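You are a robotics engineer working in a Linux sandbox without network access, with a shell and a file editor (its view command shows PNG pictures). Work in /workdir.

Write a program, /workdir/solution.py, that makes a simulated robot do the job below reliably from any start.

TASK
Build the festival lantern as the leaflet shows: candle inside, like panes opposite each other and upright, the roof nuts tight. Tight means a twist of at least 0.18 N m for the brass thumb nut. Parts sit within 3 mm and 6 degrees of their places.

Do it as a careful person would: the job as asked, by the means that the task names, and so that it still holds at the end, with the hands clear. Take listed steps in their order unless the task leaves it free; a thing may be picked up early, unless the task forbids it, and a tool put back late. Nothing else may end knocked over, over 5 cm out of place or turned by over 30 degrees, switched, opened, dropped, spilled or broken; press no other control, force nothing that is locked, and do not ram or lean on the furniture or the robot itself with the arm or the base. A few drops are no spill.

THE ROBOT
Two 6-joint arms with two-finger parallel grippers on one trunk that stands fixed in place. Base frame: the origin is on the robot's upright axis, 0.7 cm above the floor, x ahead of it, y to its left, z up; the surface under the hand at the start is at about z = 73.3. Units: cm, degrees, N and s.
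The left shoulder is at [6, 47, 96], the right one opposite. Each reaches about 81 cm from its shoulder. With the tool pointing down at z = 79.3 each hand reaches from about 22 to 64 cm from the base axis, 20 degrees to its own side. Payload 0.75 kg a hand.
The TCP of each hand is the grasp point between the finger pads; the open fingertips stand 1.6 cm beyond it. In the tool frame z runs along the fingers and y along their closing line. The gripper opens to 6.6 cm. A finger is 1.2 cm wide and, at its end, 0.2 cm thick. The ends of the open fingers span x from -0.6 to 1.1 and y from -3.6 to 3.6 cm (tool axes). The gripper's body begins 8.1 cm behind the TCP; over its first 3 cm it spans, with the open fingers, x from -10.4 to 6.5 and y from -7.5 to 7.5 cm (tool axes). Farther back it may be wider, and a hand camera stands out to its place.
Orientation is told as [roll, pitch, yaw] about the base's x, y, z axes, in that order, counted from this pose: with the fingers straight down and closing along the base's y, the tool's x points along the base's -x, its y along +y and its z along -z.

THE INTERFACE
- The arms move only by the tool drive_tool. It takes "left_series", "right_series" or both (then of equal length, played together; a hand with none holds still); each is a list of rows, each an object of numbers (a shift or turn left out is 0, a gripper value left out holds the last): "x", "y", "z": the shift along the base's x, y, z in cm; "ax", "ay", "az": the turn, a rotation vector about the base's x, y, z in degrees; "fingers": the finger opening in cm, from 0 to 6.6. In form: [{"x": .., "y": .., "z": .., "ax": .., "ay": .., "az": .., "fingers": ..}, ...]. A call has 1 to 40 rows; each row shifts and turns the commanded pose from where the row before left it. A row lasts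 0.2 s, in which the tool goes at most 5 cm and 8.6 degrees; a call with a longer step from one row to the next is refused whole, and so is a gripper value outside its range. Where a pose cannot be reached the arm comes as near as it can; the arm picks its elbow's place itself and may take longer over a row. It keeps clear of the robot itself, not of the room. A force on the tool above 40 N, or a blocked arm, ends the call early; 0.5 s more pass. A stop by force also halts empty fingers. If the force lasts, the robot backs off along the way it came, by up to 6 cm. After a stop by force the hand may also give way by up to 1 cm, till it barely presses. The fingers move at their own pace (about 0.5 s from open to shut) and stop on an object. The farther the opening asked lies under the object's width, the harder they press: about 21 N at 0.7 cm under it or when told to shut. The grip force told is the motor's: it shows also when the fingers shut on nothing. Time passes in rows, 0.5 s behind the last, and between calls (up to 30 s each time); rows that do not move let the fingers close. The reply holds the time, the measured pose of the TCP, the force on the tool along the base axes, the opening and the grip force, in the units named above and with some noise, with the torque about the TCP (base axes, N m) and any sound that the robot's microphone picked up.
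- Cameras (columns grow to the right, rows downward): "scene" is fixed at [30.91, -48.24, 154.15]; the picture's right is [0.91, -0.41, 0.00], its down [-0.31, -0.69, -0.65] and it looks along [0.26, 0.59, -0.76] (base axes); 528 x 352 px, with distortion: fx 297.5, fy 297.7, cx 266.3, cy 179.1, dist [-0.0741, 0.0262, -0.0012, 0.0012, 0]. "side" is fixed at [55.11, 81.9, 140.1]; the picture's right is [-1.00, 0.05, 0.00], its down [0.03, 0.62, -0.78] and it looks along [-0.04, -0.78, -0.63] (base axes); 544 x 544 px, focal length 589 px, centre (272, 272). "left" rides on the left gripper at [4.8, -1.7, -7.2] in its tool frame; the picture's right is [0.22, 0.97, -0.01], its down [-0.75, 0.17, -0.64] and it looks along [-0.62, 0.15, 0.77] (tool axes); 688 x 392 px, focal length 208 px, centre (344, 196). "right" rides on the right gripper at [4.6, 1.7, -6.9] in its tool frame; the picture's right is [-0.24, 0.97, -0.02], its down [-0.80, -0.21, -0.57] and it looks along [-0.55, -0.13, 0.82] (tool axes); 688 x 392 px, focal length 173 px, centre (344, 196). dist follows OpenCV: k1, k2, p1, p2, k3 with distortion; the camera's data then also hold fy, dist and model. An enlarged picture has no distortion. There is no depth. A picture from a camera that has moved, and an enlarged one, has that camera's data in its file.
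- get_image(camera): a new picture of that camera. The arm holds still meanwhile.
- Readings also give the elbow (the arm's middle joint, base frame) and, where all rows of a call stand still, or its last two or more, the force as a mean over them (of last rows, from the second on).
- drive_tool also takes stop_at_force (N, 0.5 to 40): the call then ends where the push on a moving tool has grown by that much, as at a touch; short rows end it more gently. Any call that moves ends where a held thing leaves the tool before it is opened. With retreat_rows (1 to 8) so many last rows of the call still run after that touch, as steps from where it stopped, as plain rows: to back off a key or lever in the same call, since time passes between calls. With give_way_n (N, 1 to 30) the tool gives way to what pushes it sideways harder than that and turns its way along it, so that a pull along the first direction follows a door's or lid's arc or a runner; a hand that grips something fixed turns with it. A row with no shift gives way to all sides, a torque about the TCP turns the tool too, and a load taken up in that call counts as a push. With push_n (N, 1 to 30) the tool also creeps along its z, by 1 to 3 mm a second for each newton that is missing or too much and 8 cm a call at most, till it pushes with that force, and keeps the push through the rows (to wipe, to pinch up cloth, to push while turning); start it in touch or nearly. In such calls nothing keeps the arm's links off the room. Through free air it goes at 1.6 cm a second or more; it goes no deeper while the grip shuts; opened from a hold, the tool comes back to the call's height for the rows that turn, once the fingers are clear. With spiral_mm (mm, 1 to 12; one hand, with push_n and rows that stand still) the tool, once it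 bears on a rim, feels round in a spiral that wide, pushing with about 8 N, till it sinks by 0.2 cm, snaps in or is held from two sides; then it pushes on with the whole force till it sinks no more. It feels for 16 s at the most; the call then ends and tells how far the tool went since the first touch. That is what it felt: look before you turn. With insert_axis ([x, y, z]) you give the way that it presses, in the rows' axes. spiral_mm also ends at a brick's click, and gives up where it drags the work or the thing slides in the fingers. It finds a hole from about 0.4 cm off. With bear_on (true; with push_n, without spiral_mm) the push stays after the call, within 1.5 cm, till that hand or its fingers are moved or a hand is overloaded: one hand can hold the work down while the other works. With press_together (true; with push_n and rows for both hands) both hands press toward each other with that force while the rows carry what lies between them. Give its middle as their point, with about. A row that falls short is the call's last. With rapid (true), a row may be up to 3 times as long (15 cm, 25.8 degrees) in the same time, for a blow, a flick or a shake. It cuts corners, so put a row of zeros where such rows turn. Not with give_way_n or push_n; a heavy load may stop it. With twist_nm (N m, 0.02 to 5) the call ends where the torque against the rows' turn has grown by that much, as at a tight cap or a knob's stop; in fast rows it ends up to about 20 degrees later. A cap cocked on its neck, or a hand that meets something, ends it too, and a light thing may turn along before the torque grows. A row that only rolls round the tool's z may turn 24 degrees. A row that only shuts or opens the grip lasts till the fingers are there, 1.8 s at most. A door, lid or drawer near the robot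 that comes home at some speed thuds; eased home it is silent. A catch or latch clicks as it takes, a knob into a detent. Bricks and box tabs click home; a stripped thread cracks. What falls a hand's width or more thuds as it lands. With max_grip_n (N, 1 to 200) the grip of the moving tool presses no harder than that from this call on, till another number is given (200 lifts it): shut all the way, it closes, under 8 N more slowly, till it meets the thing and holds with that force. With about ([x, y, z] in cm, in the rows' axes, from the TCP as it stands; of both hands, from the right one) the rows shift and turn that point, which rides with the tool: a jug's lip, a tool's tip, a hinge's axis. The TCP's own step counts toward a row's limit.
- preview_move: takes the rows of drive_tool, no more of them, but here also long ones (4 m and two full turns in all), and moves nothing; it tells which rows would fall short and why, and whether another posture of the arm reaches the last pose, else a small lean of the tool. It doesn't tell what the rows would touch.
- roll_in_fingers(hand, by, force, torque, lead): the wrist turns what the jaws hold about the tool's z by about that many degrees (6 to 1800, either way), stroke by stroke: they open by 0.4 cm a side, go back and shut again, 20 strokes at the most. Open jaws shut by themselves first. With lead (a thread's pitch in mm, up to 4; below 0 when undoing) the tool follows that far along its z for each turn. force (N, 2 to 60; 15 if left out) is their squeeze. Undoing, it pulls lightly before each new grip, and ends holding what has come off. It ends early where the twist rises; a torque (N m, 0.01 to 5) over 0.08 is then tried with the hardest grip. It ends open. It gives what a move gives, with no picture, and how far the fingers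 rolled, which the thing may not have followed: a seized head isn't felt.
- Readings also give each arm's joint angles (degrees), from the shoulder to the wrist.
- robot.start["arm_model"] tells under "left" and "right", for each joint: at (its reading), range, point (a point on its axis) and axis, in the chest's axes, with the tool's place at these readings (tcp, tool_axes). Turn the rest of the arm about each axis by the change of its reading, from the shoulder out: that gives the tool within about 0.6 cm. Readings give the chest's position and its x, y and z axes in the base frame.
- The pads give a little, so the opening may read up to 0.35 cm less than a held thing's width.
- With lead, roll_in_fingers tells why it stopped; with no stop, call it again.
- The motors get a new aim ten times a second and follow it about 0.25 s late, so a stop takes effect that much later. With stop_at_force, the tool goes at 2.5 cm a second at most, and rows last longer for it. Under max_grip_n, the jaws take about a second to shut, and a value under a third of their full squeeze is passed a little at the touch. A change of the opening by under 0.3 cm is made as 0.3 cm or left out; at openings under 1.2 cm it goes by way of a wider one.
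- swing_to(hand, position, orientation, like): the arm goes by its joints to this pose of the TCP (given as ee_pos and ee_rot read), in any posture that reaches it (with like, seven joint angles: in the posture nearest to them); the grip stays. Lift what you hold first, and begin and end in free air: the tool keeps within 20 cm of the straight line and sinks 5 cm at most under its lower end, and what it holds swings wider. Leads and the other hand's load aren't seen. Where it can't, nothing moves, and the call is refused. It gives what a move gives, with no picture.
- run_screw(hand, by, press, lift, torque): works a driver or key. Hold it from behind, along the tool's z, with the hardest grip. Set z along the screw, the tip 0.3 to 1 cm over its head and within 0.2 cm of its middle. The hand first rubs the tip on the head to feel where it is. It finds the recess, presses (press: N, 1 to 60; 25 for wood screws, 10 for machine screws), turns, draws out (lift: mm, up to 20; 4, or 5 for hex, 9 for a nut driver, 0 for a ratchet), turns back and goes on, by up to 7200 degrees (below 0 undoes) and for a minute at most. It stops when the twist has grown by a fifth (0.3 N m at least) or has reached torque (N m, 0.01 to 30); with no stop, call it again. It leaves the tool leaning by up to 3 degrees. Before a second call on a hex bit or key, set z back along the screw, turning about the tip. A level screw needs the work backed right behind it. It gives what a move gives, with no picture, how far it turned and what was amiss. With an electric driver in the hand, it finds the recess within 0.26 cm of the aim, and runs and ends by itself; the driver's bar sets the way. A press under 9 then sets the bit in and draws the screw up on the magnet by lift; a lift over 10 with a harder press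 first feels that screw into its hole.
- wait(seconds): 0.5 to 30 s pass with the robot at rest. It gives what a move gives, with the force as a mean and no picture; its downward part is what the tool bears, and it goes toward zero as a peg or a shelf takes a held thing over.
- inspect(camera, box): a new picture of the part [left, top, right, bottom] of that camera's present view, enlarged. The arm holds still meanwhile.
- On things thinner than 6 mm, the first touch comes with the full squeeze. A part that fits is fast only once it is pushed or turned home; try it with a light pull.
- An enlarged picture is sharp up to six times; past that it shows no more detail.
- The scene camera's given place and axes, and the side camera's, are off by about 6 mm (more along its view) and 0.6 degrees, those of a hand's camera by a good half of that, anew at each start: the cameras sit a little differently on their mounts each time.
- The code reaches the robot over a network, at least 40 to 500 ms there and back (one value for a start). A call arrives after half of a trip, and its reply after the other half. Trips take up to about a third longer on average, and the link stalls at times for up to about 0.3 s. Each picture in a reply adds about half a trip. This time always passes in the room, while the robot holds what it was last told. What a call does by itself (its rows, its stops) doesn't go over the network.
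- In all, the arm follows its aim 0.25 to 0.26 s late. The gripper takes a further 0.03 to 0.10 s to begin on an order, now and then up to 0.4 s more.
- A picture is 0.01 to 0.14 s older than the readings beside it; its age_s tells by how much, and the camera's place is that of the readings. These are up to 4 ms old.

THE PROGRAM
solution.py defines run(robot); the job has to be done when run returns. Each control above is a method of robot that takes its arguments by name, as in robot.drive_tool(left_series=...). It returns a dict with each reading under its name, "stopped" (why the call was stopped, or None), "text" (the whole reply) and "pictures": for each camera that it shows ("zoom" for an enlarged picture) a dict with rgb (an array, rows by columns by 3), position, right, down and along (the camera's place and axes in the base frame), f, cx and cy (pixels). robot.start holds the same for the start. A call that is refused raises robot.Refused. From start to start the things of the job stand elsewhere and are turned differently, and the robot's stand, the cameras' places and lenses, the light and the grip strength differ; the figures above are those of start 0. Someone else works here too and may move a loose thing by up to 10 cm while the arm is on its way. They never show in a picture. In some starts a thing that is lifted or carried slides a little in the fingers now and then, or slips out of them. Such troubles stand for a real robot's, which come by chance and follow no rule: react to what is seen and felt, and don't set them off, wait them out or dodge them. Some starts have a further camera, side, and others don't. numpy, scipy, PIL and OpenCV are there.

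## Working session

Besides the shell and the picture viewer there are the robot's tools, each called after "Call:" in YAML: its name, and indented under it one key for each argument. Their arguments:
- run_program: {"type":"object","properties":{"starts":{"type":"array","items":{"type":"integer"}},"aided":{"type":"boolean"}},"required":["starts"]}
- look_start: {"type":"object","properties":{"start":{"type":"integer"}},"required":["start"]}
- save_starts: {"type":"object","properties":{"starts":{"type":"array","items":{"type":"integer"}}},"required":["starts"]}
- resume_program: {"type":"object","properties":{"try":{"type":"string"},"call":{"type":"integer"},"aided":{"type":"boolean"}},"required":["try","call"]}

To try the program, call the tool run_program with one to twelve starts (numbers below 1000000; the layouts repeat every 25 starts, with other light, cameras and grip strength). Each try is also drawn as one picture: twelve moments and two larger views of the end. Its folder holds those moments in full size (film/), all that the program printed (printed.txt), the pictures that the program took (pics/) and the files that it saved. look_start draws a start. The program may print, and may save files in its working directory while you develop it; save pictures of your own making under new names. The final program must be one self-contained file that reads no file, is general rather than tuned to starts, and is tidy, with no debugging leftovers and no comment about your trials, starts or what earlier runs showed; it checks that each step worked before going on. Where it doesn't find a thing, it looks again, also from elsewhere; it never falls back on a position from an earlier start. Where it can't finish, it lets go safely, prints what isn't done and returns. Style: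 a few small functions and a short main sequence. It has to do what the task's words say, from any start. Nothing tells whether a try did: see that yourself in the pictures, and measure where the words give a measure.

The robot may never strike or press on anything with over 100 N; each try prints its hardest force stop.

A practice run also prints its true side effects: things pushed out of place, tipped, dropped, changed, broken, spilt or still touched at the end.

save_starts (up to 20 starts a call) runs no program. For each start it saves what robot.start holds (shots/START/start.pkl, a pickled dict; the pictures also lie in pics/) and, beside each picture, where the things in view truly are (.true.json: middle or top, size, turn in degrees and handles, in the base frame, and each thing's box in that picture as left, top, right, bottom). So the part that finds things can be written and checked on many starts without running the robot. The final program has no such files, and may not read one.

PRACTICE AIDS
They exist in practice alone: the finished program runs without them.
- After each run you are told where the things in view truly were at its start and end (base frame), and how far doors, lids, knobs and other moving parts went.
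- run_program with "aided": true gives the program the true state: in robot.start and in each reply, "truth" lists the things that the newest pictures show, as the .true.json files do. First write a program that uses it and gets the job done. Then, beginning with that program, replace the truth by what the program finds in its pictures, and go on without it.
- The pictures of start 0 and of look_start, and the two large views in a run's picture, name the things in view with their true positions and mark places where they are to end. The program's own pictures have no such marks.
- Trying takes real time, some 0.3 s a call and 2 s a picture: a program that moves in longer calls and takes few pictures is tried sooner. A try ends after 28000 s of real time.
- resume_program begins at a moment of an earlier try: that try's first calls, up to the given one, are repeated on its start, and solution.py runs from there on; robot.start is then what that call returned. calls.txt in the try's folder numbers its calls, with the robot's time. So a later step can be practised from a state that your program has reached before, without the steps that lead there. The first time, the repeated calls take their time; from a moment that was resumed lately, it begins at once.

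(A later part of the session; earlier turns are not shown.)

```bash
cd /workdir && ls && wc -l src/*.py dev/*.py && cat src/i_work.py
```

```text
__pycache__
cal
dev
exp
pics
runs
sheet.py
shots
solution.py
src
src_v1
start0
stats.py
   140 src/a_core.py
   208 src/b_arm.py
    70 src/c_calib.py
    96 src/d_shapes.py
   107 src/e_fit.py
    83 src/f_find.py
   134 src/g_bench.py
   131 src/h_plan.py
   322 src/i_work.py
    31 dev/base0.py
    17 dev/brief.py
     6 dev/cal_all.py
    44 dev/debug.py
    23 dev/dims.py
    23 dev/dims2.py
     5 dev/ed.py
    26 dev/find0.py
    32 dev/fitkin.py
    42 dev/kin.py
    54 dev/load.py
    15 dev/mkpreset.py
    22 dev/nutfit.py
    18 dev/nutlog.py
    15 dev/ortho.py
     7 dev/preset.py
    25 dev/resume.py
    65 dev/sfm.py
    13 dev/shapes0.py
     7 dev/showfit.py
    15 dev/tfind.py
    36 dev/tplan.py
    10 dev/tru.py
    18 dev/truthfit.py
  1860 total


# ---------------------------------------------------------------- looking at the work

# How far a part may be from where it is thought to be: shift (3), turn (3) and scale.
STANDING, LEANING = np.array([(0.6, 0.6, 0.35, 0.3, 0.3, 3, 0), (0.6, 0.6, 0.35, 2.5, 0.3, 3, 0)])
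CARRIED, PINCHED = np.array([(0.3, 0.3, 1.3, 4, 4, 2, 0), (0.3, 0.3, 0.5, 2, 2, 0, 0)])
RESTING, SEATED = np.array([(0.25, 0.25, 0.05, 0.2, 0.2, 1, 0), (0.15, 0.15, 0.5, 0.5, 0.5, 2, 0)])
DRAWN = np.array([1.8, 1.8, 0.4, 0.3, 0.3, 10, 0])


def measure(bench, part, views, spread, least):
    """Brings a part's pose up to date; it must show at least the given share of its edges."""
    spread = spread * (1, 1, 1, 1, 1, part.shape.period > 0, 1)
    found, agreement = fit(part, views, spread, bench.parts)
    farther, better = fit(part, views, 3 * spread, bench.parts, 600)
    if better > agreement + 0.06:
        DEBUG("  WIDE", agreement, better)
        found, agreement = farther, better
    DEBUG("  measure", part.name, "%.2f" % agreement, step_between(pose(), inverse(part.pose) @ found.pose), found.pose[:3, 3])
    if agreement < least:
        raise Failure(f"the {part.name} is not where it was")
    part.pose = found.pose


def lookout(bench, arm, turn):
    """A pose in which the arm's camera faces the lantern and its hand is well clear of the other one."""
    middle = np.r_[bench.lantern.spot, bench.table + 13]
    other_hand = KDTree(carry(bench.other(arm).tool, [(0, 0, -8), (0, 0, -20)])[:, :2])
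    for distance in range(34, 50):
        tool = hand_pose(middle, arm.bearing(middle) + turn * arm.sign, 22) @ pose(-carry(arm.seat, (0, 0, distance)))
        if other_hand.query(carry(tool, WRIST.edges[:, 0])[:, :2])[0].min() > 14:
            break
    return tool


def watch(bench, arm, *details, spread=STANDING):
    """Measures the lantern from two sides; gives these views and enlarged ones of the details (sets of points)."""
    lantern, arc = bench.lantern, [lookout(bench, arm, turn) for turn in np.linspace(10, -54, 9)]
    if length((arc[-1] - arm.tool)[:3, 3]) < length((arc[0] - arm.tool)[:3, 3]):
        arc.reverse()
    arm.travel(arc[0], bench.ceiling)
    views = [arm.look(points) for points in (lantern.corners, *details)]
    arm.follow([arm.posture(tool) for tool in arc[1:]])
    views += [arm.look(points) for points in (lantern.corners, *details)]
    lantern.pose = upright(lantern.pose[:3, 3], yaw_of(lantern.pose))
    measure(bench, lantern, views, spread, 0.3)
    return views


def sight(bench, arm, place):
    """Measures the load and the lantern together; gives the tool's pose that would put the load at the place."""
    part = arm.load
    part.pose = arm.tool @ arm.hold
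    if part.shape is NUT:
        watch(bench, bench.other(arm))
        views = [arm.look(), arm.look(carry(bench.seat(place), part.shape.corners * 2.5))]
        measure(bench, bench.lantern, views, RESTING, 0.3)
        measure(bench, part, views, PINCHED, 0.3)
    else:
        measure(bench, part, watch(bench, bench.other(arm), np.r_[part.corners, part.corners - (0, 0, 4)]), CARRIED, 0.3)
    arm.hold = inverse(arm.tool) @ part.pose
    DEBUG("  seen", step_between(bench.seat(place), part.pose))
    return bench.seat(place) @ inverse(arm.hold)


def seated(bench, name, place, play=0.0):
    """Whether a part of this name is seen at a place of the lantern, or up to `play` above it."""
    arm = max(bench.arms, key=lambda arm: length(arm.tool[:2, 3] - bench.lantern.spot))
    part = Part(name, KINDS[name].shape, bench.seat(place), bench.lantern.scale)
    views = watch(bench, arm, part.corners)
    rest = replace(bench.lantern, shape=built(bench.done))
    found, agreement = fit(replace(part, pose=bench.seat(place)), views, SEATED, [rest])
    DEBUG("  seated", name, agreement, step_between(bench.seat(place), found.pose))
    x, y, z = (found.pose - bench.seat(place))[:3, 3]
    return agreement > (0.25 if name == "nut" else 0.33) and np.hypot(x, y) < 0.3 and -0.4 < z < 0.3 + play


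# ---------------------------------------------------------------- handling

def sink(arm, goal, start):
    """Lowers the tool from `start` above the goal in small steps till it bears; gives how far above that is."""
    arm.move(raised(goal, start + 0.25))
    free_push = arm.push
    arm.move(raised(goal, start))
    free_push, height = (free_push + arm.push) / 2, start
    while height > -0.4:
        height -= np.clip(min(0.22 + (start - height) / 4, 0.6 * height), 0.3, 1.2)
        arm.move(raised(goal, height), pace=0.25, free=False)
        above = ((arm.tool - goal) @ arm.hold)[2, 3]
        DEBUG("   down", height, ((arm.tool - goal) @ arm.hold)[:3, 3], arm.push - free_push)
        if arm.push - free_push > 4 or above > height + 0.55:
            break
    return above


def grip(arm, part):
    arm.set_fingers(0)
    DEBUG("  grip", part.name, arm.gap, KINDS[part.name].width * part.scale)
    if not -0.25 < arm.gap - KINDS[part.name].width * part.scale < 0.4:
        arm.set_fingers(opening_for(part))
        raise Failure(f"the fingers missed the {part.name}")


def reach_for(bench, arm, part, grasp):
    """Closes in on a part from above, looking at it on the way, till the fingers stand beside it."""
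    bench.park(bench.other(arm))
    views, over = [], raised(part.pose @ grasp, 8)
    for tool in (arm.above(over @ pose((5, 5 * arm.sign, 0)), bench.ceiling), over):
        arm.travel(tool, bench.ceiling)
        views.append(arm.look(part.corners))
    measure(bench, part, views, LEANING if part.shape is PANE else STANDING, 0.4)
    arm.move(raised(part.pose @ grasp, 3.2), pace=0.6, fingers=opening_for(part))
    measure(bench, part, [arm.look(part.corners)], RESTING, 0.35)
    for height in (2, 1.2, 0.5, 0):
        arm.move(raised(part.pose @ grasp, height))
        if arm.push > 12:
            raise Failure(f"the fingers met something above the {part.name}")
    DEBUG("  at grasp", step_between(part.pose @ grasp @ PAD, arm.tool @ PAD), arm.push)


def grip(arm, part):
    arm.set_fingers(0, max_grip_n=200)
    DEBUG("  grip", part.name, arm.gap, KINDS[part.name].width * part.scale)
    if not -0.25 < arm.gap - KINDS[part.name].width * part.scale < 0.4:
        raise Failure(f"the fingers missed the {part.name}")


def pick_up(bench, arm, part, grasp):
    """Grips a part and lifts it; a pane is first held lightly, so that it can settle between the pads."""
    reach_for(bench, arm, part, grasp)
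    if part.shape is PANE:
        arm.set_fingers(0, max_grip_n=7)
    else:
        grip(arm, part)
    cant = np.cross(arm.tool[:3, 1], (part.pose @ grasp)[:3, 1])
    squared = nudged(arm.tool @ PAD, np.r_[0, 0, 0, unit(cant) * np.degrees(np.arcsin(length(cant)))])
    arm.load, arm.hold = part, PAD @ inverse(squared) @ part.pose
    arm.hold[1, 3] = 0
    part.origin, part.pivot = part.pose, pose((inverse(arm.hold) @ PAD)[:3, 3])
    arm.move(raised(arm.tool, 2.5), pace=0.5)
    grip(arm, part)


def let_go(arm, part):
    arm.set_fingers(opening_for(part))
    arm.load, arm.hold = None, PAD
    arm.move(raised(arm.tool, 4), pace=0.6)


def set_down(bench, arm, target):
    """Stands the load on the table."""
    part, goal = arm.load, target @ inverse(arm.hold)
    arm.travel(raised(goal, 3), bench.ceiling)
    sink(arm, goal, 1.5)
    let_go(arm, part)
    part.pose = target


def set_aside(bench, part, keep_off):
    """Moves a part to a free spot from which it is easy to take."""
    options = [(arm, part, free_spot(bench, arm, part, keep_off)) for arm in bench.arms]
    arm, part, target, grasp = choose(bench, options)
    pick_up(bench, arm, part, grasp)
    set_down(bench, arm, target)


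def fetch(bench, name, place):
    """Picks up a part of this name so that it can go into a place on the lantern; gives the arm that has it."""
    parts = [part for part in bench.loose if part.name == name]
    if not parts:
        raise Failure(f"no {name} is to be seen")
    options, entry = list(itertools.product(bench.arms, parts, [bench.seat(place)])), KINDS[name].entry * parts[0].scale
    try:
        arm, part, _, grasp = choose(bench, options, entry)
    except OutOfReach:
        set_aside(bench, parts[0], [bench.lantern.spot])
        arm, part, _, grasp = choose(bench, options, entry)
    pick_up(bench, arm, part, grasp)
    return arm


def insert(bench, arm, place):
    """Lowers the load into a place on the lantern, sighting anew whenever it does not go in."""
    part = arm.load
    entry, goal = KINDS[part.name].entry * part.scale, bench.seat(place) @ inverse(arm.hold)
    arm.travel(raised(goal, entry + 3), bench.ceiling)
    for attempt in range(8):
        arm.move(raised(goal, entry + 1.6))
        arm.move(raised(goal, entry + 1.1))
        goal = sight(bench, arm, place)
        dither = pose(0.12 * (attempt > 1) * np.array([np.cos(2.4 * attempt), np.sin(2.4 * attempt), 0]))
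        if sink(arm, dither @ goal, entry + 0.3) < min(0.35, 0.55 * entry):
            bench.loose.remove(part)
            return let_go(arm, part)
    raise Failure(f"the {part.name} does not go in")


# ---------------------------------------------------------------- the steps of the job

THREAD, PITCH = 0.55, 0.1
FIRM, TIGHT = 0.24, 0.28  # twists in N m as the wrist reads them, which is with about 0.03 of its own friction


def drag(bench):
    """Slides the base by one of its rods, after clearing its way of nuts."""
    base = bench.lantern
    arm, grasp, way, blocking = plan_drag(bench)
    for nut in blocking:
        set_aside(bench, nut, [at[:2, 3] for at in way])
    reach_for(bench, arm, base, grasp)
    grip(arm, base)
    offset = step_between(way[0], base.pose)
    arm.follow([arm.posture(nudged(at, offset) @ grasp) for at in way[1:]], pace=0.5, free=False)
    let_go(arm, base)
    base.pose = nudged(way[-1], offset)


def within_reach(bench):
    return length(bench.lantern.spot - STATION) < 13 and walls_effort(bench, bench.lantern.pose) <= max(LEANS)


def draw_near(bench):
    """Brings the base to where both hands reach all over it, and makes the two arms agree on its place."""
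    if not within_reach(bench):
        drag(bench)
    bench.stand_back()
    places = []
    for arm in bench.arms:
        watch(bench, arm, spread=DRAWN)
        places.append(bench.lantern.pose[:3, 3])
    for arm, place in zip(bench.arms, places):
        arm.correct(arm.errors + np.r_[np.zeros(12), np.mean(places, 0) - place])
    bench.lantern.pose[:3, 3] = np.mean(places, 0)
    if not within_reach(bench):
        raise Failure("the base has not come within reach")


def turn_hand(arm, middle, start, end, **how):
    """Turns the upright hand about the middle of its pads."""
    headings = arm.bearing(middle) + np.linspace(start, end, int(abs(end - start) / 5) + 2)[1:]
    arm.follow([arm.posture(hand_pose(middle, heading) @ inverse(PAD)) for heading in headings], **how)


def stroke(arm, middle, heading):
    """Turns the gripped nut clockwise till it is tight, the fingers slip or the wrist is at its end; gives the twist."""
    most = 0
    while heading > -155 and most < TIGHT and (most < FIRM or arm.twist > most - 0.06):
        step = 13 if arm.twist < 0.1 else 2.5
        turn_hand(arm, middle, heading, heading - step, pace=4, free=False)
        heading, most = heading - step, max(most, arm.twist)
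        if arm.twist > 0.1: DEBUG("   twist", heading, arm.twist, arm.gap, arm.push, (arm.tool @ PAD)[:3, 3] - middle)
    DEBUG("   stroke", (arm.tool @ PAD)[:3, 3] - middle, arm.push, most)
    return most


def screw_down(bench, place):
    """Turns the nut that sits on a stud, stroke by stroke, till it is tight."""
    nut = Part("nut", NUT, bench.seat(raised(place, THREAD)), bench.lantern.scale)
    arm = min(bench.arms, key=lambda arm: length(arm.chain.shoulder[:2] - nut.spot))
    nut.pose = upright(nut.pose[:3, 3], arm.bearing(nut.spot))
    reach_for(bench, arm, nut, hand_pose((0, 0, 0.9), 0) @ inverse(PAD))
    middle, heading = carry(nut.pose, (0, 0, 0.9)), 0
    for _ in range(11):
        grip(arm, nut)
        if stroke(arm, middle, heading) >= FIRM:
            return let_go(arm, nut)
        arm.set_fingers(opening_for(nut))
        middle[2], heading = max(bench.seat(place)[2, 3] + 0.9, middle[2] - PITCH), 160
        turn_hand(arm, middle + (0, 0, 0.4), -160, heading)
        turn_hand(arm, middle, heading, heading)
    raise Failure("a nut does not come tight")


def mount_next(bench):
    """Builds in the leaflet's next part and checks that it sits; goes on from where an earlier go ended."""
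    name, place = LEAFLET[bench.done]
    CHECKPOINT(bench, name)
    play = THREAD if name == "nut" else 0
    arm = next((arm for arm in bench.arms if arm.load), None)
    if arm or name not in bench.missing or not seated(bench, name, place, play):
        bench.lantern.shape = built(bench.done)
        insert(bench, arm or fetch(bench, name, raised(place, play)), raised(place, play))
    if name == "nut":
        screw_down(bench, place)
    bench.lantern.shape = built(bench.done + 1)
    if not seated(bench, name, place):
        raise Failure(f"the {name} does not sit in its place")
    bench.done += 1


def persist(bench, step):
    """Does a step; after a mishap it takes stock of the table again and has another go."""
    for go in range(5):
        try:
            if go or not bench.board:
                bench.take_stock()
            return step(bench)
        except bench.mishaps as mishap:
            print(f"Mishap: {mishap}.")
    raise Failure("one step went wrong too often")


def give_up(bench):
    """Puts back what the hands hold and tells what is not done."""
    print("Not built in:", ", ".join(name for name, _ in LEAFLET[bench.done:]))
    with contextlib.suppress(*bench.mishaps):
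        bench.stand_back()
        for arm in (arm for arm in bench.arms if arm.load):
            set_down(bench, arm, arm.load.origin)
            bench.park(arm)


def run(robot):
    bench = Bench(robot)
    try:
        persist(bench, draw_near)
        for _ in LEAFLET:
            persist(bench, mount_next)
        persist(bench, Bench.stand_back)
    except Failure:
        give_up(bench)
```

View /tmp/s.png

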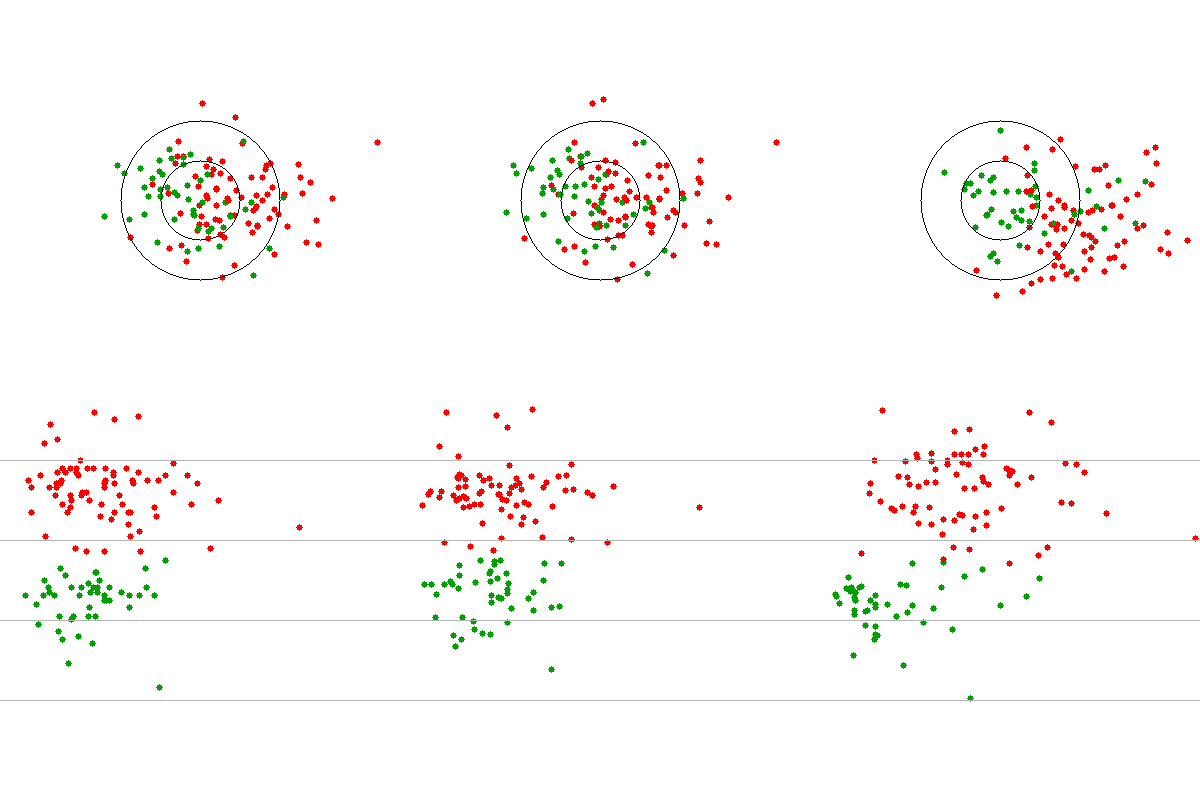

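```bash
cd /workdir && cat dev/nutfit.py dev/debug.py dev/load.py dev/resume.py dev/brief.py dev/nutlog.py; cat src/a_core.py src/b_arm.py
```

```text
exec(open('/workdir/dev/load.py').read())
R=[]
for r in ['042_start%d'%s for s in (0,11,14,15,21)]:
    A,V,D=load('runs/'+r);on=False;att=0;fits=[];cur=None;k=0
    for l in open(f'runs/{r}/debug.txt'):
        w=l.split()
        if l.startswith('== step'): on=w[3]=='nut';att=-1
        if not on or not w: continue
        if w[0]=='plan': k+=1
        if w[:2]==['.','fit']: f=int(w[2])
        if w[0]=='seen':
            att+=1;cur=dict(run=r,k=k,att=att,f=f,down=[]);R.append(cur)
            seen=np.array([float(x) for x in l[l.index('[')+1:l.index(']')].split()])
            L0,vs,_,ot,L1,_=getfit(D,V,f-3);N0,_,_,_,N1,_=getfit(D,V,f-1)
            rod=min(RODS,key=lambda q:length(carry(L1.placed,(*q,0))[:2]-N1.spot));seat=lambda L:carry(L.placed,(*rod,FLOOR+POST_HEIGHT+EAVES+THREAD))
            L2,a=fit(L1,vs,np.array((.25,.25,.3,.4,.4,1,0)),ot,40)
            cur.update(seen=seen,tool=vs[0].tool,cam=vs[0].camera,obs=seat(L0),own=seat(L1),free=seat(L2),a=a,nut=N1.pose,scale=L1.scale,side=vs[0].arm.side)
            for v in vs: v.__dict__.pop('edges',0)
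        if w[0]=='down' and cur:
            d=0.12*(att>1)*np.array([np.cos(2.4*att),np.sin(2.4*att),0]);cur['down'].append(np.r_[d+[float(x) for x in l[l.index('[')+1:l.index(']')].split()],float(w[-1])])
    del A,V,D
pickle.dump(R,open('/tmp/nut.pkl','wb'))


import pickle, time, os, traceback
np.set_printoptions(suppress=True, precision=2, linewidth=200)
_LOG, _VIEWS, _FITS, _CHECK, _SHAPES = [], [], [], [], {}
def DEBUG(*a):
    _LOG.append(' '.join(('%.2f' % x if isinstance(x, float) else str(x)) for x in a))
_print = print
def print(*a):
    DEBUG('PRINT', *a); _print(*a)
def TRACE(arm, rows, options):
    r = arm.reply
    extra = [l for l in r['text'].split('\n') if not l.startswith(('time', 'left', 'right', 'chest', 'stops so'))]
    _LOG.append('    %s t%.1f %s n%d %s lag%s gap %.2f %.0fN F%s %s %s %s' % ('!' if extra or r['stopped'] else '.', r['time'], arm.side[0], len(rows), arm.tool[:3, 3], arm.order - arm.sag - arm.angles, arm.gap, r[arm.side + '_finger_force'], r[arm.side + '_ft_force'], 'T%.2f' % arm.twist, 'STOPPED ' + r['stopped'] if r['stopped'] else '', extra or ''))
_vi = View.__init__
def _v(self, arm, picture):
    _vi(self, arm, picture); self.n = len(_VIEWS); _LOG.append('    . view %d %s f=%.0f' % (self.n, arm.side, self.focal))
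    _VIEWS.append(dict(arm=arm.side, gap=self.gap, rgb=cv2.imencode('.png', self.rgb)[1], focal=self.focal, centre=self.centre, angles=self.angles, size=self.size, n=self.n, camera=self.camera)); _ARMS[arm.side] = arm
View.__init__ = _v
_ARMS = {}
def arm_state(a):
    return copy.deepcopy({k: v for k, v in a.__dict__.items() if k not in ('robot', 'chain', 'load')} | dict(chain=a.chain.__dict__))
def dump(**more):
    open('debug.txt', 'w').write('\n'.join(_LOG) + '\n')
    pickle.dump(dict(fits=_FITS, arms={h: arm_state(a) for h, a in _ARMS.items()}, views=_VIEWS, **more), open('dump.pkl', 'wb'))
    pickle.dump(_CHECK, open('check.pkl', 'wb'))
_fit = fit
def _pd(p): return dict(p.__dict__, shape=p.shape.__dict__)
def fit(part, views, spread, others=(), *a, **k):
    new, score = _fit(part, views, spread, others, *a, **k)
    for v in views: _VIEWS[v.n]['camera'] = v.camera
    _FITS.append((_pd(part), [v.n for v in views], spread, [_pd(o) for o in others if o is not part], _pd(new), score))
    _LOG.append('    . fit %d' % (len(_FITS) - 1))
    return new, score
def CHECKPOINT(bench, name):
    t = max(a.reply['time'] for a in bench.arms); DEBUG('== step', len(_CHECK), name, 't', t, 'real', int(time.time() - _T0))
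    _CHECK.append(dict(t=t, arms=[arm_state(a) for a in bench.arms], parts=[_pd(p) for p in bench.parts], table=getattr(bench, 'table', 0), clutter=getattr(bench, 'clutter', 0), done=bench.done))
_run = run
def run(robot):
    global _T0
    _T0 = time.time()
    try: _run(robot)
    except Exception: print(traceback.format_exc()[-900:])
    finally: DEBUG('real', int(time.time() - _T0)); dump()
import sys,pickle,os;sys.path.insert(0,'/workdir/dev')
from tru import truth
import glob
for f in sorted(glob.glob('/workdir/src/*.py')): exec(compile(open(f).read(),f,'exec'))
np.set_printoptions(suppress=True,precision=2,linewidth=200)
DEBUG=print
def TRACE(*a): pass
def load(run):
    D=pickle.load(open(run+'/dump.pkl','rb'));arms={}
    for h,s in D['arms'].items():
        a=arms[h]=Arm.__new__(Arm);a.__dict__.update(s);a.chain=Chain.__new__(Chain);a.chain.__dict__.update(s['chain']);a.load=None
    views=[]
    for d in D['views']:
        v=View.__new__(View);v.__dict__.update(d);v.arm=arms[d['arm']];v.rgb=cv2.imdecode(d['rgb'],1);views.append(v)
    return arms,views,D
def tile(ims,cols,out='/tmp/s.png',k=1.0):
    ims=[cv2.resize(i,None,fx=k,fy=k,interpolation=cv2.INTER_AREA) for i in ims];ims+= [ims[0]*0]*(-len(ims)%cols)
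    cv2.imwrite(out,np.vstack([np.hstack(ims[i:i+cols]) for i in range(0,len(ims),cols)])[...,::-1])
def lab(v,im=None):
    im=v.rgb.copy() if im is None else im;cv2.putText(im,str(v.n),(5,22),0,.8,(0,255,0),2);return im
def draw(v,parts,k=1,edges=False,gain=1.0):
    im=cv2.resize(cv2.convertScaleAbs(v.rgb,alpha=gain),None,fx=k,fy=k,interpolation=cv2.INTER_CUBIC)
    if edges:
        for (x,y),m in zip(v.edges[0].data[:,:2],v.edges[1]): im[min(int((y+.5)*k),im.shape[0]-1),min(int((x+.5)*k),im.shape[1]-1)]=(0,255*m,255)
    for p in parts:
        o=Outline(p,v,[q for q in parts if q is not p],3000)
        if len(o.pixels):
          for (x,y),w in zip(o.pixels,o.match(np.zeros((1,7)),.06)[2][:,0]): cv2.circle(im,(int(((x+.5)*k-.5)*16),int(((y+.5)*k-.5)*16)),16,(0,255,0) if w>.4 else (255,0,255),-1,cv2.LINE_AA,4)
    return lab(v,im)
def tp(t): return upright(np.array(t['centre'])-[0,0,t['size'][2]/2],t['yaw'])
def loadc(run,s,flip=False):
    arms,V,D=load(run);E,X=pickle.load(open(f'/workdir/cal/{s}.pkl','rb'))
    for h,a in arms.items():
        if flip: a.chain=Chain(pickle.load(open(f'/workdir/shots/{s}/start.pkl','rb')),h)
        a.correct(E[h])
    for v in V:
        if flip and v.arm.side=='left': v.angles=v.angles*[-1,1,1,-1,1,-1]
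        v.camera=v.arm.camera(v.angles)
    return arms,V,X
def unpd(d):
    sh=Shape.__new__(Shape);sh.__dict__.update(d['shape'])
    for S in (BASE,POST,PANE,CANDLE,ROOF,NUT):
        if S.corners.shape==sh.corners.shape and np.allclose(S.corners,sh.corners,atol=.2): sh=S
    return Part(**dict(d,shape=sh))
def getfit(D,V,i):
    p,vs,sp,ot,new,sc=D['fits'][i];return unpd(p),[V[j] for j in vs],sp,[unpd(o) for o in ot],unpd(new),sc
def draw1(v,p,others,k=1.5,gain=1.5,edges=False):
    im=cv2.resize(cv2.convertScaleAbs(v.rgb,alpha=gain),None,fx=k,fy=k,interpolation=cv2.INTER_CUBIC)
    if edges:
        for (x,y),m in zip(v.edges[0].data[:,:2],v.edges[1]): im[min(int((y+.5)*k),im.shape[0]-1),min(int((x+.5)*k),im.shape[1]-1)]=(0,255*m,255)
    o=Outline(p,v,others,3000)
    if len(o.pixels):
        for (x,y),w in zip(o.pixels,o.match(np.zeros((1,7)),.06)[2][:,0]): cv2.circle(im,(int(((x+.5)*k-.5)*16),int(((y+.5)*k-.5)*16)),20,(0,255,0) if w>.4 else (255,0,255),-1,cv2.LINE_AA,4)
    return lab(v,cv2.resize(im,(int(688*k),int(392*k))))
# usage: resume.py RUN STEP [count]  -> builds solution.py that goes on from that checkpoint
import sys,pickle,zlib,base64,os,numpy as np
r,k=sys.argv[1],int(sys.argv[2]);count=int(sys.argv[3]) if len(sys.argv)>3 else 99
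c=pickle.load(open(f'/workdir/runs/{r}/check.pkl','rb'))[k];c.setdefault('done',k)
for a in c['arms']: a['lens']=dict(a['lens'],rgb=a['lens']['rgb']*0);a['reply']={x:y for x,y in a['reply'].items() if x!='pictures'}
for p in c['parts']: p.pop('shape')
c['clutter']=np.float16(c['clutter'])
call=[l.split()[0] for l in open(f'/workdir/runs/{r}/calls.txt') if l[0].isdigit() and abs(float(l.split()[1])-c['t'])<.35][0]
open('/tmp/preset.py','w').write('''
import zlib,base64
_C=pickle.loads(zlib.decompress(base64.b64decode(%r)))
def _run(robot):
    b=Bench.__new__(Bench);b.arms=[]
    for s in _C['arms']:
        a=Arm.__new__(Arm);a.__dict__.update(s);a.chain=Chain.__new__(Chain);a.chain.__dict__.update(s['chain']);a.load=None;a.robot=robot;b.arms.append(a)
    P=[Part(**p,shape=BOARD if p['name']=='board' else KINDS[p['name']].shape) for p in _C['parts']]
    b.lantern,b.board,*b.loose=P;b.table,b.clutter,b.done,b.surveys,b.mishaps=_C['table'],np.float32(_C['clutter']),_C['done'],1,(Failure,robot.Refused)
    b.lantern.shape=built(b.done)
    if 'experiment' in globals(): return experiment(robot,b)
    for _ in LEAFLET[b.done:][:%d]:
        if %r: persist(b,mount_next)
        else: mount_next(b)
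    b.stand_back()
'''%(base64.b64encode(zlib.compress(pickle.dumps(c))),count,'P' in os.environ))
os.system('/workdir/dev/build.sh /tmp/preset.py '+os.environ.get('EXP',''));print('try',r,'call',call)
import sys,re
for r in sys.argv[1:]:
    print('#####',r);out=[]
    for l in open(f'/workdir/runs/{r}/debug.txt'):
        w=l.split()
        if not w: continue
        if l.startswith('== step'): print(' '.join(out));out=[w[2]+' '+w[3][:3]+':']
        elif l.startswith('    !') and not re.search(r"\['stops so far[^']*'\]",l): out.append('!'+l[l.rfind("['"):].strip()[2:70]+'!')
        elif w[0]=='plan': out.append(re.sub(r'.* (l|r)(?:eft|ight) .*cost (\d+)\S* lean (\d+).*\n',r'\1\2/\3',l))
        elif w[0]=='measure': out.append(w[1][0]+re.search(r' 0(\.\d\d) ',l).group(1))
        elif w[0]=='WIDE': out.append('WIDE'+w[1])
        elif w[0]=='seated':
            v=[float(x) for x in l[l.index('[')+1:l.index(']')].split()];out.append('SEAT%s(%.2f,%.2f)'%(re.search(r' 0(\.\d\d) ',l).group(1),(v[0]**2+v[1]**2)**.5,v[2]))
        elif w[0]=='stroke': out.append('~')
        elif w[0]=='PRINT': out.append('<'+' '.join(w[1:])[:60]+'>')
        elif w[0]=='real': out.append(l.strip())
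    print(' '.join(out))
import sys,re
for r in sys.argv[2:]:
    on=False;out=[];n=0
    for l in open(f'/workdir/runs/{r}/debug.txt'):
        w=l.split()
        if not w: continue
        num=lambda: [float(x) for x in l[l.index('[')+1:l.index(']')].split()]
        if l.startswith('== step'):
            on=w[3]=='nut'
        if not on: continue
        if w[0]=='plan': n=0;print('\n',r,w[2],w[w.index('lean')+1],end='')
        if w[:2]==['.','fit']: f=w[2]
        if w[:2]==['measure','base']: b=num();ba=w[2]
        if w[:2]==['measure','nut']: m=num();ma=w[2]
        if w[0]=='seen':
            n+=1
            if n<=int(sys.argv[1]): print('\n  f%s base %s %.2f %.2f %.2f nut %s %.2f %.2f %.2f r%.1f %.1f |'%(f,ba,*b[:3],ma,*m[:5]),end='')
        if w[0]=='down' and n<=int(sys.argv[1]): v=num();print(' (%.2f %.2f %.2f %.0f)'%(*v,float(w[-1])),end='')
"""Builds the festival lantern with two soft arms and their hand cameras.

Poses are 4 x 4 matrices in the base frame; lengths are in cm and angles in degrees.
"""
import contextlib
import copy
import itertools
from collections import Counter
from dataclasses import dataclass, field, replace
from functools import cached_property

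import cv2
import numpy as np
from scipy import fft, ndimage, sparse
from scipy.spatial import ConvexHull, KDTree
from scipy.spatial.transform import Rotation


class Failure(Exception):
    """A step that could not be done."""


class OutOfReach(Failure):
    """A move that no hand can make."""


# ---------------------------------------------------------------- poses and fitting

def pose(shift=(0, 0, 0), turn=(0, 0, 0)):
    matrix = np.eye(4)
    matrix[:3, :3] = cv2.Rodrigues(np.radians(np.asarray(turn, float)))[0]
    matrix[:3, 3] = shift
    return matrix


def frame(axes, origin):
    return pose(origin, Rotation.from_matrix(np.transpose(axes)).as_rotvec(degrees=True))


def upright(position, yaw=0.0):
    return pose(position, (0, 0, yaw))


def raised(matrix, height):
    return pose((0, 0, height)) @ matrix


def inverse(matrix):
    return np.linalg.inv(matrix)


def carry(matrix, points):
    return np.asarray(points, float) @ matrix[:3, :3].T + matrix[:3, 3]


def nudged(matrix, step):
    """The pose shifted by step[:3] and turned about its own origin by step[3:]."""
    return pose(matrix[:3, 3] + step[:3], step[3:6]) @ pose(-matrix[:3, 3]) @ matrix


def step_between(start, end):
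    turn = Rotation.from_matrix(end[:3, :3] @ start[:3, :3].T).as_rotvec(degrees=True)
    return np.r_[end[:3, 3] - start[:3, 3], turn]


def yaw_of(matrix):
    return np.degrees(np.arctan2(matrix[1, 0], matrix[0, 0]))


def tilt_of(matrix):
    return np.degrees(np.arccos(np.clip(matrix[2, 2], -1, 1)))


def wrapped(angle, period=360):
    return (angle + period / 2) % period - period / 2


def length(vectors):
    return np.linalg.norm(vectors, axis=-1)


def unit(vectors):
    return vectors / (length(vectors)[..., None] + 1e-12)


FINGERS_DOWN = pose(turn=(0, 180, 0))


def hand_pose(position, heading, lean=0.0, roll=0.0):
    """Fingers down, then leaning so that they point a little along the heading."""
    return upright(position, heading) @ pose(turn=(0, -lean, 0)) @ pose(turn=(0, 0, roll)) @ FINGERS_DOWN


def slopes(function, x, step=1e-3):
    """The value of a function and its Jacobian."""
    value = function(x)
    return value, np.stack([(function(x + d) - value) / step for d in np.eye(len(x)) * step], -1)


def fit_step(x, misfit, jacobian, weights, spread):
    """One weighted Gauss-Newton step on unknowns that lie within about `spread` of zero."""
    normal = jacobian.T @ (jacobian * weights[:, None]) + np.diag(spread ** -2.0)
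    return x - np.linalg.solve(normal, jacobian.T @ (misfit * weights) + x * spread ** -2.0)


# ---------------------------------------------------------------- the arms

class Chain:
    """The kinematics of one arm: waist, shoulder, elbow, forearm roll, wrist and hand roll."""

    def __init__(self, start, side):
        model = start["arm_model"][side]
        shoulder, elbow, wrist = np.array(model["point"])[[1, 3, 5]]
        self.shoulder = shoulder + start["chest position"]
        self.upper, self.fore, self.hand = length(np.diff([shoulder, elbow, wrist, model["tcp"]], axis=0))
        self.crook = np.degrees(np.arctan2(length((elbow - shoulder)[:2]), (elbow - shoulder)[2])) - model["at"][1]
        self.limits = np.delete(model["range"], 2, axis=0)

    def forward(self, angles):
        waist, shoulder, elbow, forearm, wrist, roll = angles
        return (upright(self.shoulder, waist) @ pose(turn=(0, shoulder + self.crook, 0))
                @ pose((0, 0, self.upper), (0, elbow - self.crook, 0)) @ upright((0, 0, self.fore), forearm)
                @ pose(turn=(0, wrist, 0)) @ upright((0, 0, self.hand), roll))

    def solve(self, tool):
        """The joint angles, elbow up, for a pose of the tool; out of reach, those of the stretched arm."""
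        x, y, z = wrist = carry(tool, (0, 0, -self.hand)) - self.shoulder
        bend = np.arccos(min(1, (wrist @ wrist - self.upper ** 2 - self.fore ** 2) / (2 * self.upper * self.fore)))
        rise = np.arctan2(np.hypot(x, y), z) - np.arctan2(np.sin(bend), self.upper / self.fore + np.cos(bend))
        waist, rise, bend = np.degrees([np.arctan2(y, x), rise, bend])
        hand = pose(turn=(0, -rise - bend, 0)) @ pose(turn=(0, 0, -waist)) @ tool
        forearm = wrapped(np.degrees(np.arctan2(hand[1, 2], hand[0, 2])), 180)
        hand = pose(turn=(0, 0, -forearm)) @ hand
        pitch, roll = np.degrees(np.arctan2([hand[0, 2], hand[1, 0]], [hand[2, 2], hand[1, 1]]))
        return np.array([waist, rise - self.crook, bend + self.crook, forearm, pitch, roll])

    def allows(self, angles):
        """Whether a posture keeps off the joints' ends, the stretched elbow and the straight wrist."""
        return (angles[2] > 30 and abs(angles[3]) < 75 and angles[4] > 10
                and np.all((angles > self.limits[:, 0] + 3) & (angles < self.limits[:, 1] - 3)))


def camera_pose(picture):
    return frame([picture["right"], picture["down"], picture["along"]], picture["position"])


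class View:
    """A picture from a hand's camera."""

    def __init__(self, arm, picture):
        self.arm, self.gap, self.rgb = arm, arm.gap, np.ascontiguousarray(picture["rgb"])
        self.focal, self.centre = picture["f"], np.array([picture["cx"], picture["cy"]])
        self.angles = arm.chain.solve(camera_pose(picture) @ inverse(arm.told_seat))
        self.camera = arm.camera(self.angles)
        self.size = np.array(self.rgb.shape[1::-1])

    @property
    def tool(self):
        return self.camera @ inverse(self.arm.seat)

    def project(self, points):
        local = carry(inverse(self.camera), points)
        return local[..., :2] / np.maximum(local[..., 2:], 0.5) * self.focal + self.centre - 0.5

    def lay(self, pixels, z):
        """Where the pixels' rays meet the level z."""
        rays = np.c_[(pixels + 0.5 - self.centre) / self.focal, np.ones(len(pixels))] @ self.camera[:3, :3].T
        return self.camera[:2, 3] + rays[:, :2] * (z - self.camera[2, 3]) / np.minimum(rays[:, 2:], -1e-3)

    def shows(self, pixels, margin=2):
        return np.all((pixels > margin) & (pixels < self.size - 1 - margin), axis=-1)

    @cached_property
    def edges(self):
        """The picture's edge points, to be looked up by place and direction, and how marked each is."""
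        smooth = cv2.GaussianBlur(np.sqrt(self.rgb + np.float32(8)), (0, 0), 0.7 + self.focal / 1500)
        dx, dy = cv2.Scharr(smooth, -1, 1, 0) / 32, cv2.Scharr(smooth, -1, 0, 1) / 32
        dx, dy = (2 * d - d.mean(2, keepdims=True) for d in (dx, dy))
        tensor = ((dx + 1j * dy) ** 2).sum(2)
        strength = np.sqrt(np.abs(tensor))
        floor = max(0.03, 3 * np.median(strength))
        row, column = np.nonzero(strength > floor)
        angle = np.angle(tensor[row, column]) / 2
        pixels, normals = np.c_[column, row], np.c_[np.cos(angle), np.sin(angle)]
        before, peak, after = (ndimage.map_coordinates(strength, (pixels + k * normals).T[::-1], order=1)
                               for k in (-1, 0, 1))
        keep = (peak > before) & (peak > after)
        shift = (after - before)[keep] / (4 * peak - 2 * before - 2 * after)[keep]
        points = pixels[keep] + shift[:, None] * normals[keep]
        return KDTree(self.keyed(points, normals[keep])), np.minimum(1, np.sqrt(peak[keep] / (4 * floor)))

    def keyed(self, pixels, normals):
        x, y = normals[..., :1], normals[..., 1:]
        return np.concatenate([pixels, (x * x - y * y) * self.focal / 80, 2 * x * y * self.focal / 80], -1)


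class Arm:
    """One arm: goes to true poses in spite of the sag and the friction of its joints.

    `hold` is the pose of its load in the tool's frame; without a load, that of the middle of the pads.
    """

    def __init__(self, robot, side):
        self.robot, self.side, self.sign = robot, side, 1 if side == "left" else -1
        self.chain = Chain(robot.start, side)
        self.lens = robot.start["pictures"][side]
        model = robot.start["arm_model"][side]
        tool = frame(model["tool_axes"], np.add(model["tcp"], robot.start["chest position"]))
        self.told_seat = inverse(tool) @ camera_pose(self.lens)
        self.correct(np.zeros(15))
        self.note(robot.start)
        self.sag = np.array([0, -0.8, -0.6, 0, 0, 0])
        self.friction = np.array([0.1, 0.72, 0.35, 0.1, 0.1, 0.1])
        self.load, self.hold = None, PAD
        self.renew_order()

    def correct(self, errors):
        """Takes into account the errors of the joints' zeros, of the camera's seat and of the arm's place."""
        self.errors = errors
        self.zeros, self.seat = errors[:6], pose(errors[6:9], errors[9:12]) @ self.told_seat
        middle = hand_pose((48, 25 * self.sign, 95), 0)
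        slip = self.chain.forward(self.chain.solve(middle) + self.zeros) - middle
        self.place = pose(errors[12:] - slip[:3, 3])

    def note(self, reply):
        turn = Rotation.from_euler("xyz", reply[f"{self.side}_ee_rot"], degrees=True).as_rotvec(degrees=True)
        self.angles = self.chain.solve(pose(reply[f"{self.side}_ee_pos"], turn) @ FINGERS_DOWN)
        self.gap, self.reply = reply[f"{self.side}_finger_gap"], reply
        self.push, self.twist = reply[f"{self.side}_ft_force"][2], reply[f"{self.side}_wrist_torque"][2]

    @property
    def tool(self):
        return self.place @ self.chain.forward(self.angles + self.zeros)

    def camera(self, angles):
        return self.place @ self.chain.forward(angles + self.zeros) @ self.seat

    def bearing(self, point):
        return np.degrees(np.arctan2(point[1] - self.chain.shoulder[1], point[0] - self.chain.shoulder[0]))

    def posture(self, goal):
        """The joints' readings that truly put the tool at the goal."""
        return self.chain.solve(inverse(self.place) @ goal) - self.zeros

    def eased(self, goal, most=45):
        """The goal, tipped toward the shoulder about the load's foot till it is within reach; else None."""
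        foot = (goal @ self.hold)[:3, 3]
        hinge = upright(foot, self.bearing(foot))
        tipped = (hinge @ pose(turn=(0, -angle, 0)) @ inverse(hinge) @ goal for angle in range(most + 1))
        return next((tool for tool in tipped if self.chain.allows(self.posture(tool))), None)

    def renew_order(self):
        """Gives the arm an absolute order where it stands, for the rows of later calls to count from."""
        self.order = self.angles + self.sag
        goal = self.chain.forward(self.order) @ FINGERS_DOWN
        turn = Rotation.from_matrix(goal[:3, :3]).as_euler("xyz", degrees=True)
        self.note(self.robot.swing_to(hand=self.side, position=goal[:3, 3].tolist(), orientation=turn.tolist()))

    def drive(self, orders, fingers=None, **options):
        """Sends joint orders as rows of tool steps."""
        leap = np.abs(orders[0] - self.order).max()
        orders = [*np.linspace(self.order, orders[0], int(leap / 3) + 2)[1:], *orders[1:]]
        for first in range(0, len(orders), 40):
            part = orders[first:first + 40]
            tools = [self.chain.forward(order) for order in [self.order, *part]]
            rows = [dict(zip(("x", "y", "z", "ax", "ay", "az"), step_between(a, b).tolist()))
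                    for a, b in zip(tools, tools[1:])]
            if fingers is not None:
                rows[0]["fingers"] = float(min(fingers, OPEN))
            self.note(self.robot.drive_tool(**{f"{self.side}_series": rows}, **options))
            self.order = np.array(part[-1])
            TRACE(self, rows, None)
            if why := self.reply["stopped"] or np.abs(self.order - self.angles)[:5].max() > 10 and "it was held up":
                self.renew_order()
                raise Failure(f"the {self.side} arm was stopped: {why}")

    def set_fingers(self, opening, **options):
        self.drive([self.order], opening, **options)

    def follow(self, postures, pace=1.3, fingers=None, free=True):
        """Glides through the postures, leading each joint by its friction; in free air it learns the sag."""
        path = np.array([self.angles, *postures])
        tools = [self.chain.forward(angles) for angles in path]
        steps = np.array([step_between(a, b) for a, b in zip(tools, tools[1:])])
        cost = np.r_[0, np.cumsum(np.maximum(length(steps[:, :3]) / 1.9, length(steps[:, 3:]) / 3.6) + 1e-6)]
        count = int(cost[-1] / pace) + 4
        timing = (1 - np.cos(np.linspace(0, np.pi, count + 1))) / 2 * cost[-1]
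        aims = np.transpose([np.interp(timing, cost, joint) for joint in path.T])
        ways = np.tanh(np.diff(aims, axis=0) / np.diff(timing)[:, None] * min(cost[-1], 1) / 0.08)
        self.drive(aims[1:] + self.sag + self.friction * ways, fingers)
        if free:
            self.sag += 0.4 * np.clip(path[-1] - self.angles, -1.5, 1.5)

    def line(self, start, goal):
        """The postures along a straight way."""
        step = step_between(start, goal)
        count = int(max(length(step[:3]), length(step[3:]) / 4)) + 2
        tools = [self.eased(nudged(start, step * share)) for share in np.linspace(0, 1, count)]
        if any(tool is None for tool in tools):
            raise Failure(f"the {self.side} hand cannot reach {goal[:3, 3].round()}")
        return [self.posture(tool) for tool in tools]

    def move(self, goal, pace=0.35, **how):
        self.follow(self.line(self.tool, goal)[1:], pace, **how)

    def above(self, tool, ceiling):
        return raised(tool, max(0, ceiling - (tool @ self.hold)[2, 3]))

    def travel(self, goal, ceiling):
        """Rises till the load is above the ceiling, swings over the goal and comes down to it; an empty hand opens."""
        if length(step_between(self.tool, goal)) < 3:
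            return
        top, over = self.above(self.tool, ceiling), self.above(goal, ceiling)
        descent = self.line(over, goal)
        if top[2, 3] > self.tool[2, 3] + 0.5:
            self.move(top, pace=0.9)
        self.follow(np.linspace(self.angles, descent[0], 30)[1:], fingers=None if self.load else OPEN)
        if over[2, 3] > goal[2, 3]:
            self.follow(descent[1:], pace=0.9)

    def look(self, around=None):
        """A new picture; enlarged to the given points, if any."""
        if around is not None:
            local = carry(inverse(self.camera(self.angles)), around)
            pixels = local[:, :2] / np.maximum(local[:, 2:], 0.5) * self.lens["f"] + [self.lens["cx"], self.lens["cy"]]
            size = np.array(self.lens["rgb"].shape[1::-1])
            low, high = np.clip([pixels.min(0) - 8, pixels.max(0) + 8], 0, size)
            half = size / 2 * max(0.2, *((high - low) / size))
            if half[0] < 0.45 * size[0]:
                middle = np.clip((low + high) / 2, half, size - half)
                box = [int(round(v)) for v in (*(middle - half), *(middle + half))]
                return View(self, self.robot.inspect(camera=self.side, box=box)["pictures"]["zoom"])
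        return View(self, self.robot.get_image(camera=self.side)["pictures"][self.side])

    def stand(self, station, ceiling):
        """Goes above the ceiling to a station that is given for the left hand and mirrored for the right."""
        x, y, z, heading, lean, roll = station
        goal = hand_pose((x, y * self.sign, z), heading * self.sign, lean, roll * self.sign)
        self.travel(self.above(goal, ceiling), ceiling)


OPEN, PAD = 6.6, pose((0.37, 0, 1))
PARK = (30, 44, 102, 0, 20, 0)
STATIONS = [(44, 50, 101, -15, 20, -15), (58, 50, 100, -50, 20, -40), (59, 34, 100, -15, 20, 10),
            (46, 32, 101, 20, 5, 0), (51, 17, 100, 15, 28, 55), (36, 20, 99, 10, 22, 0), (49, 7, 100, -35, 32, 15),
            (38, 1, 99, -30, 30, 35), (28, 10, 104, -45, 5, 0), (42, 27, 99, -30, 35, 0),
            (50, 26, 100, -70, 10, -45), (36, 24, 100, -100, 5, 0), (24, 22, 100, -45, 5, 0),
            (28, 36, 100, -60, -5, 0), PARK]
```

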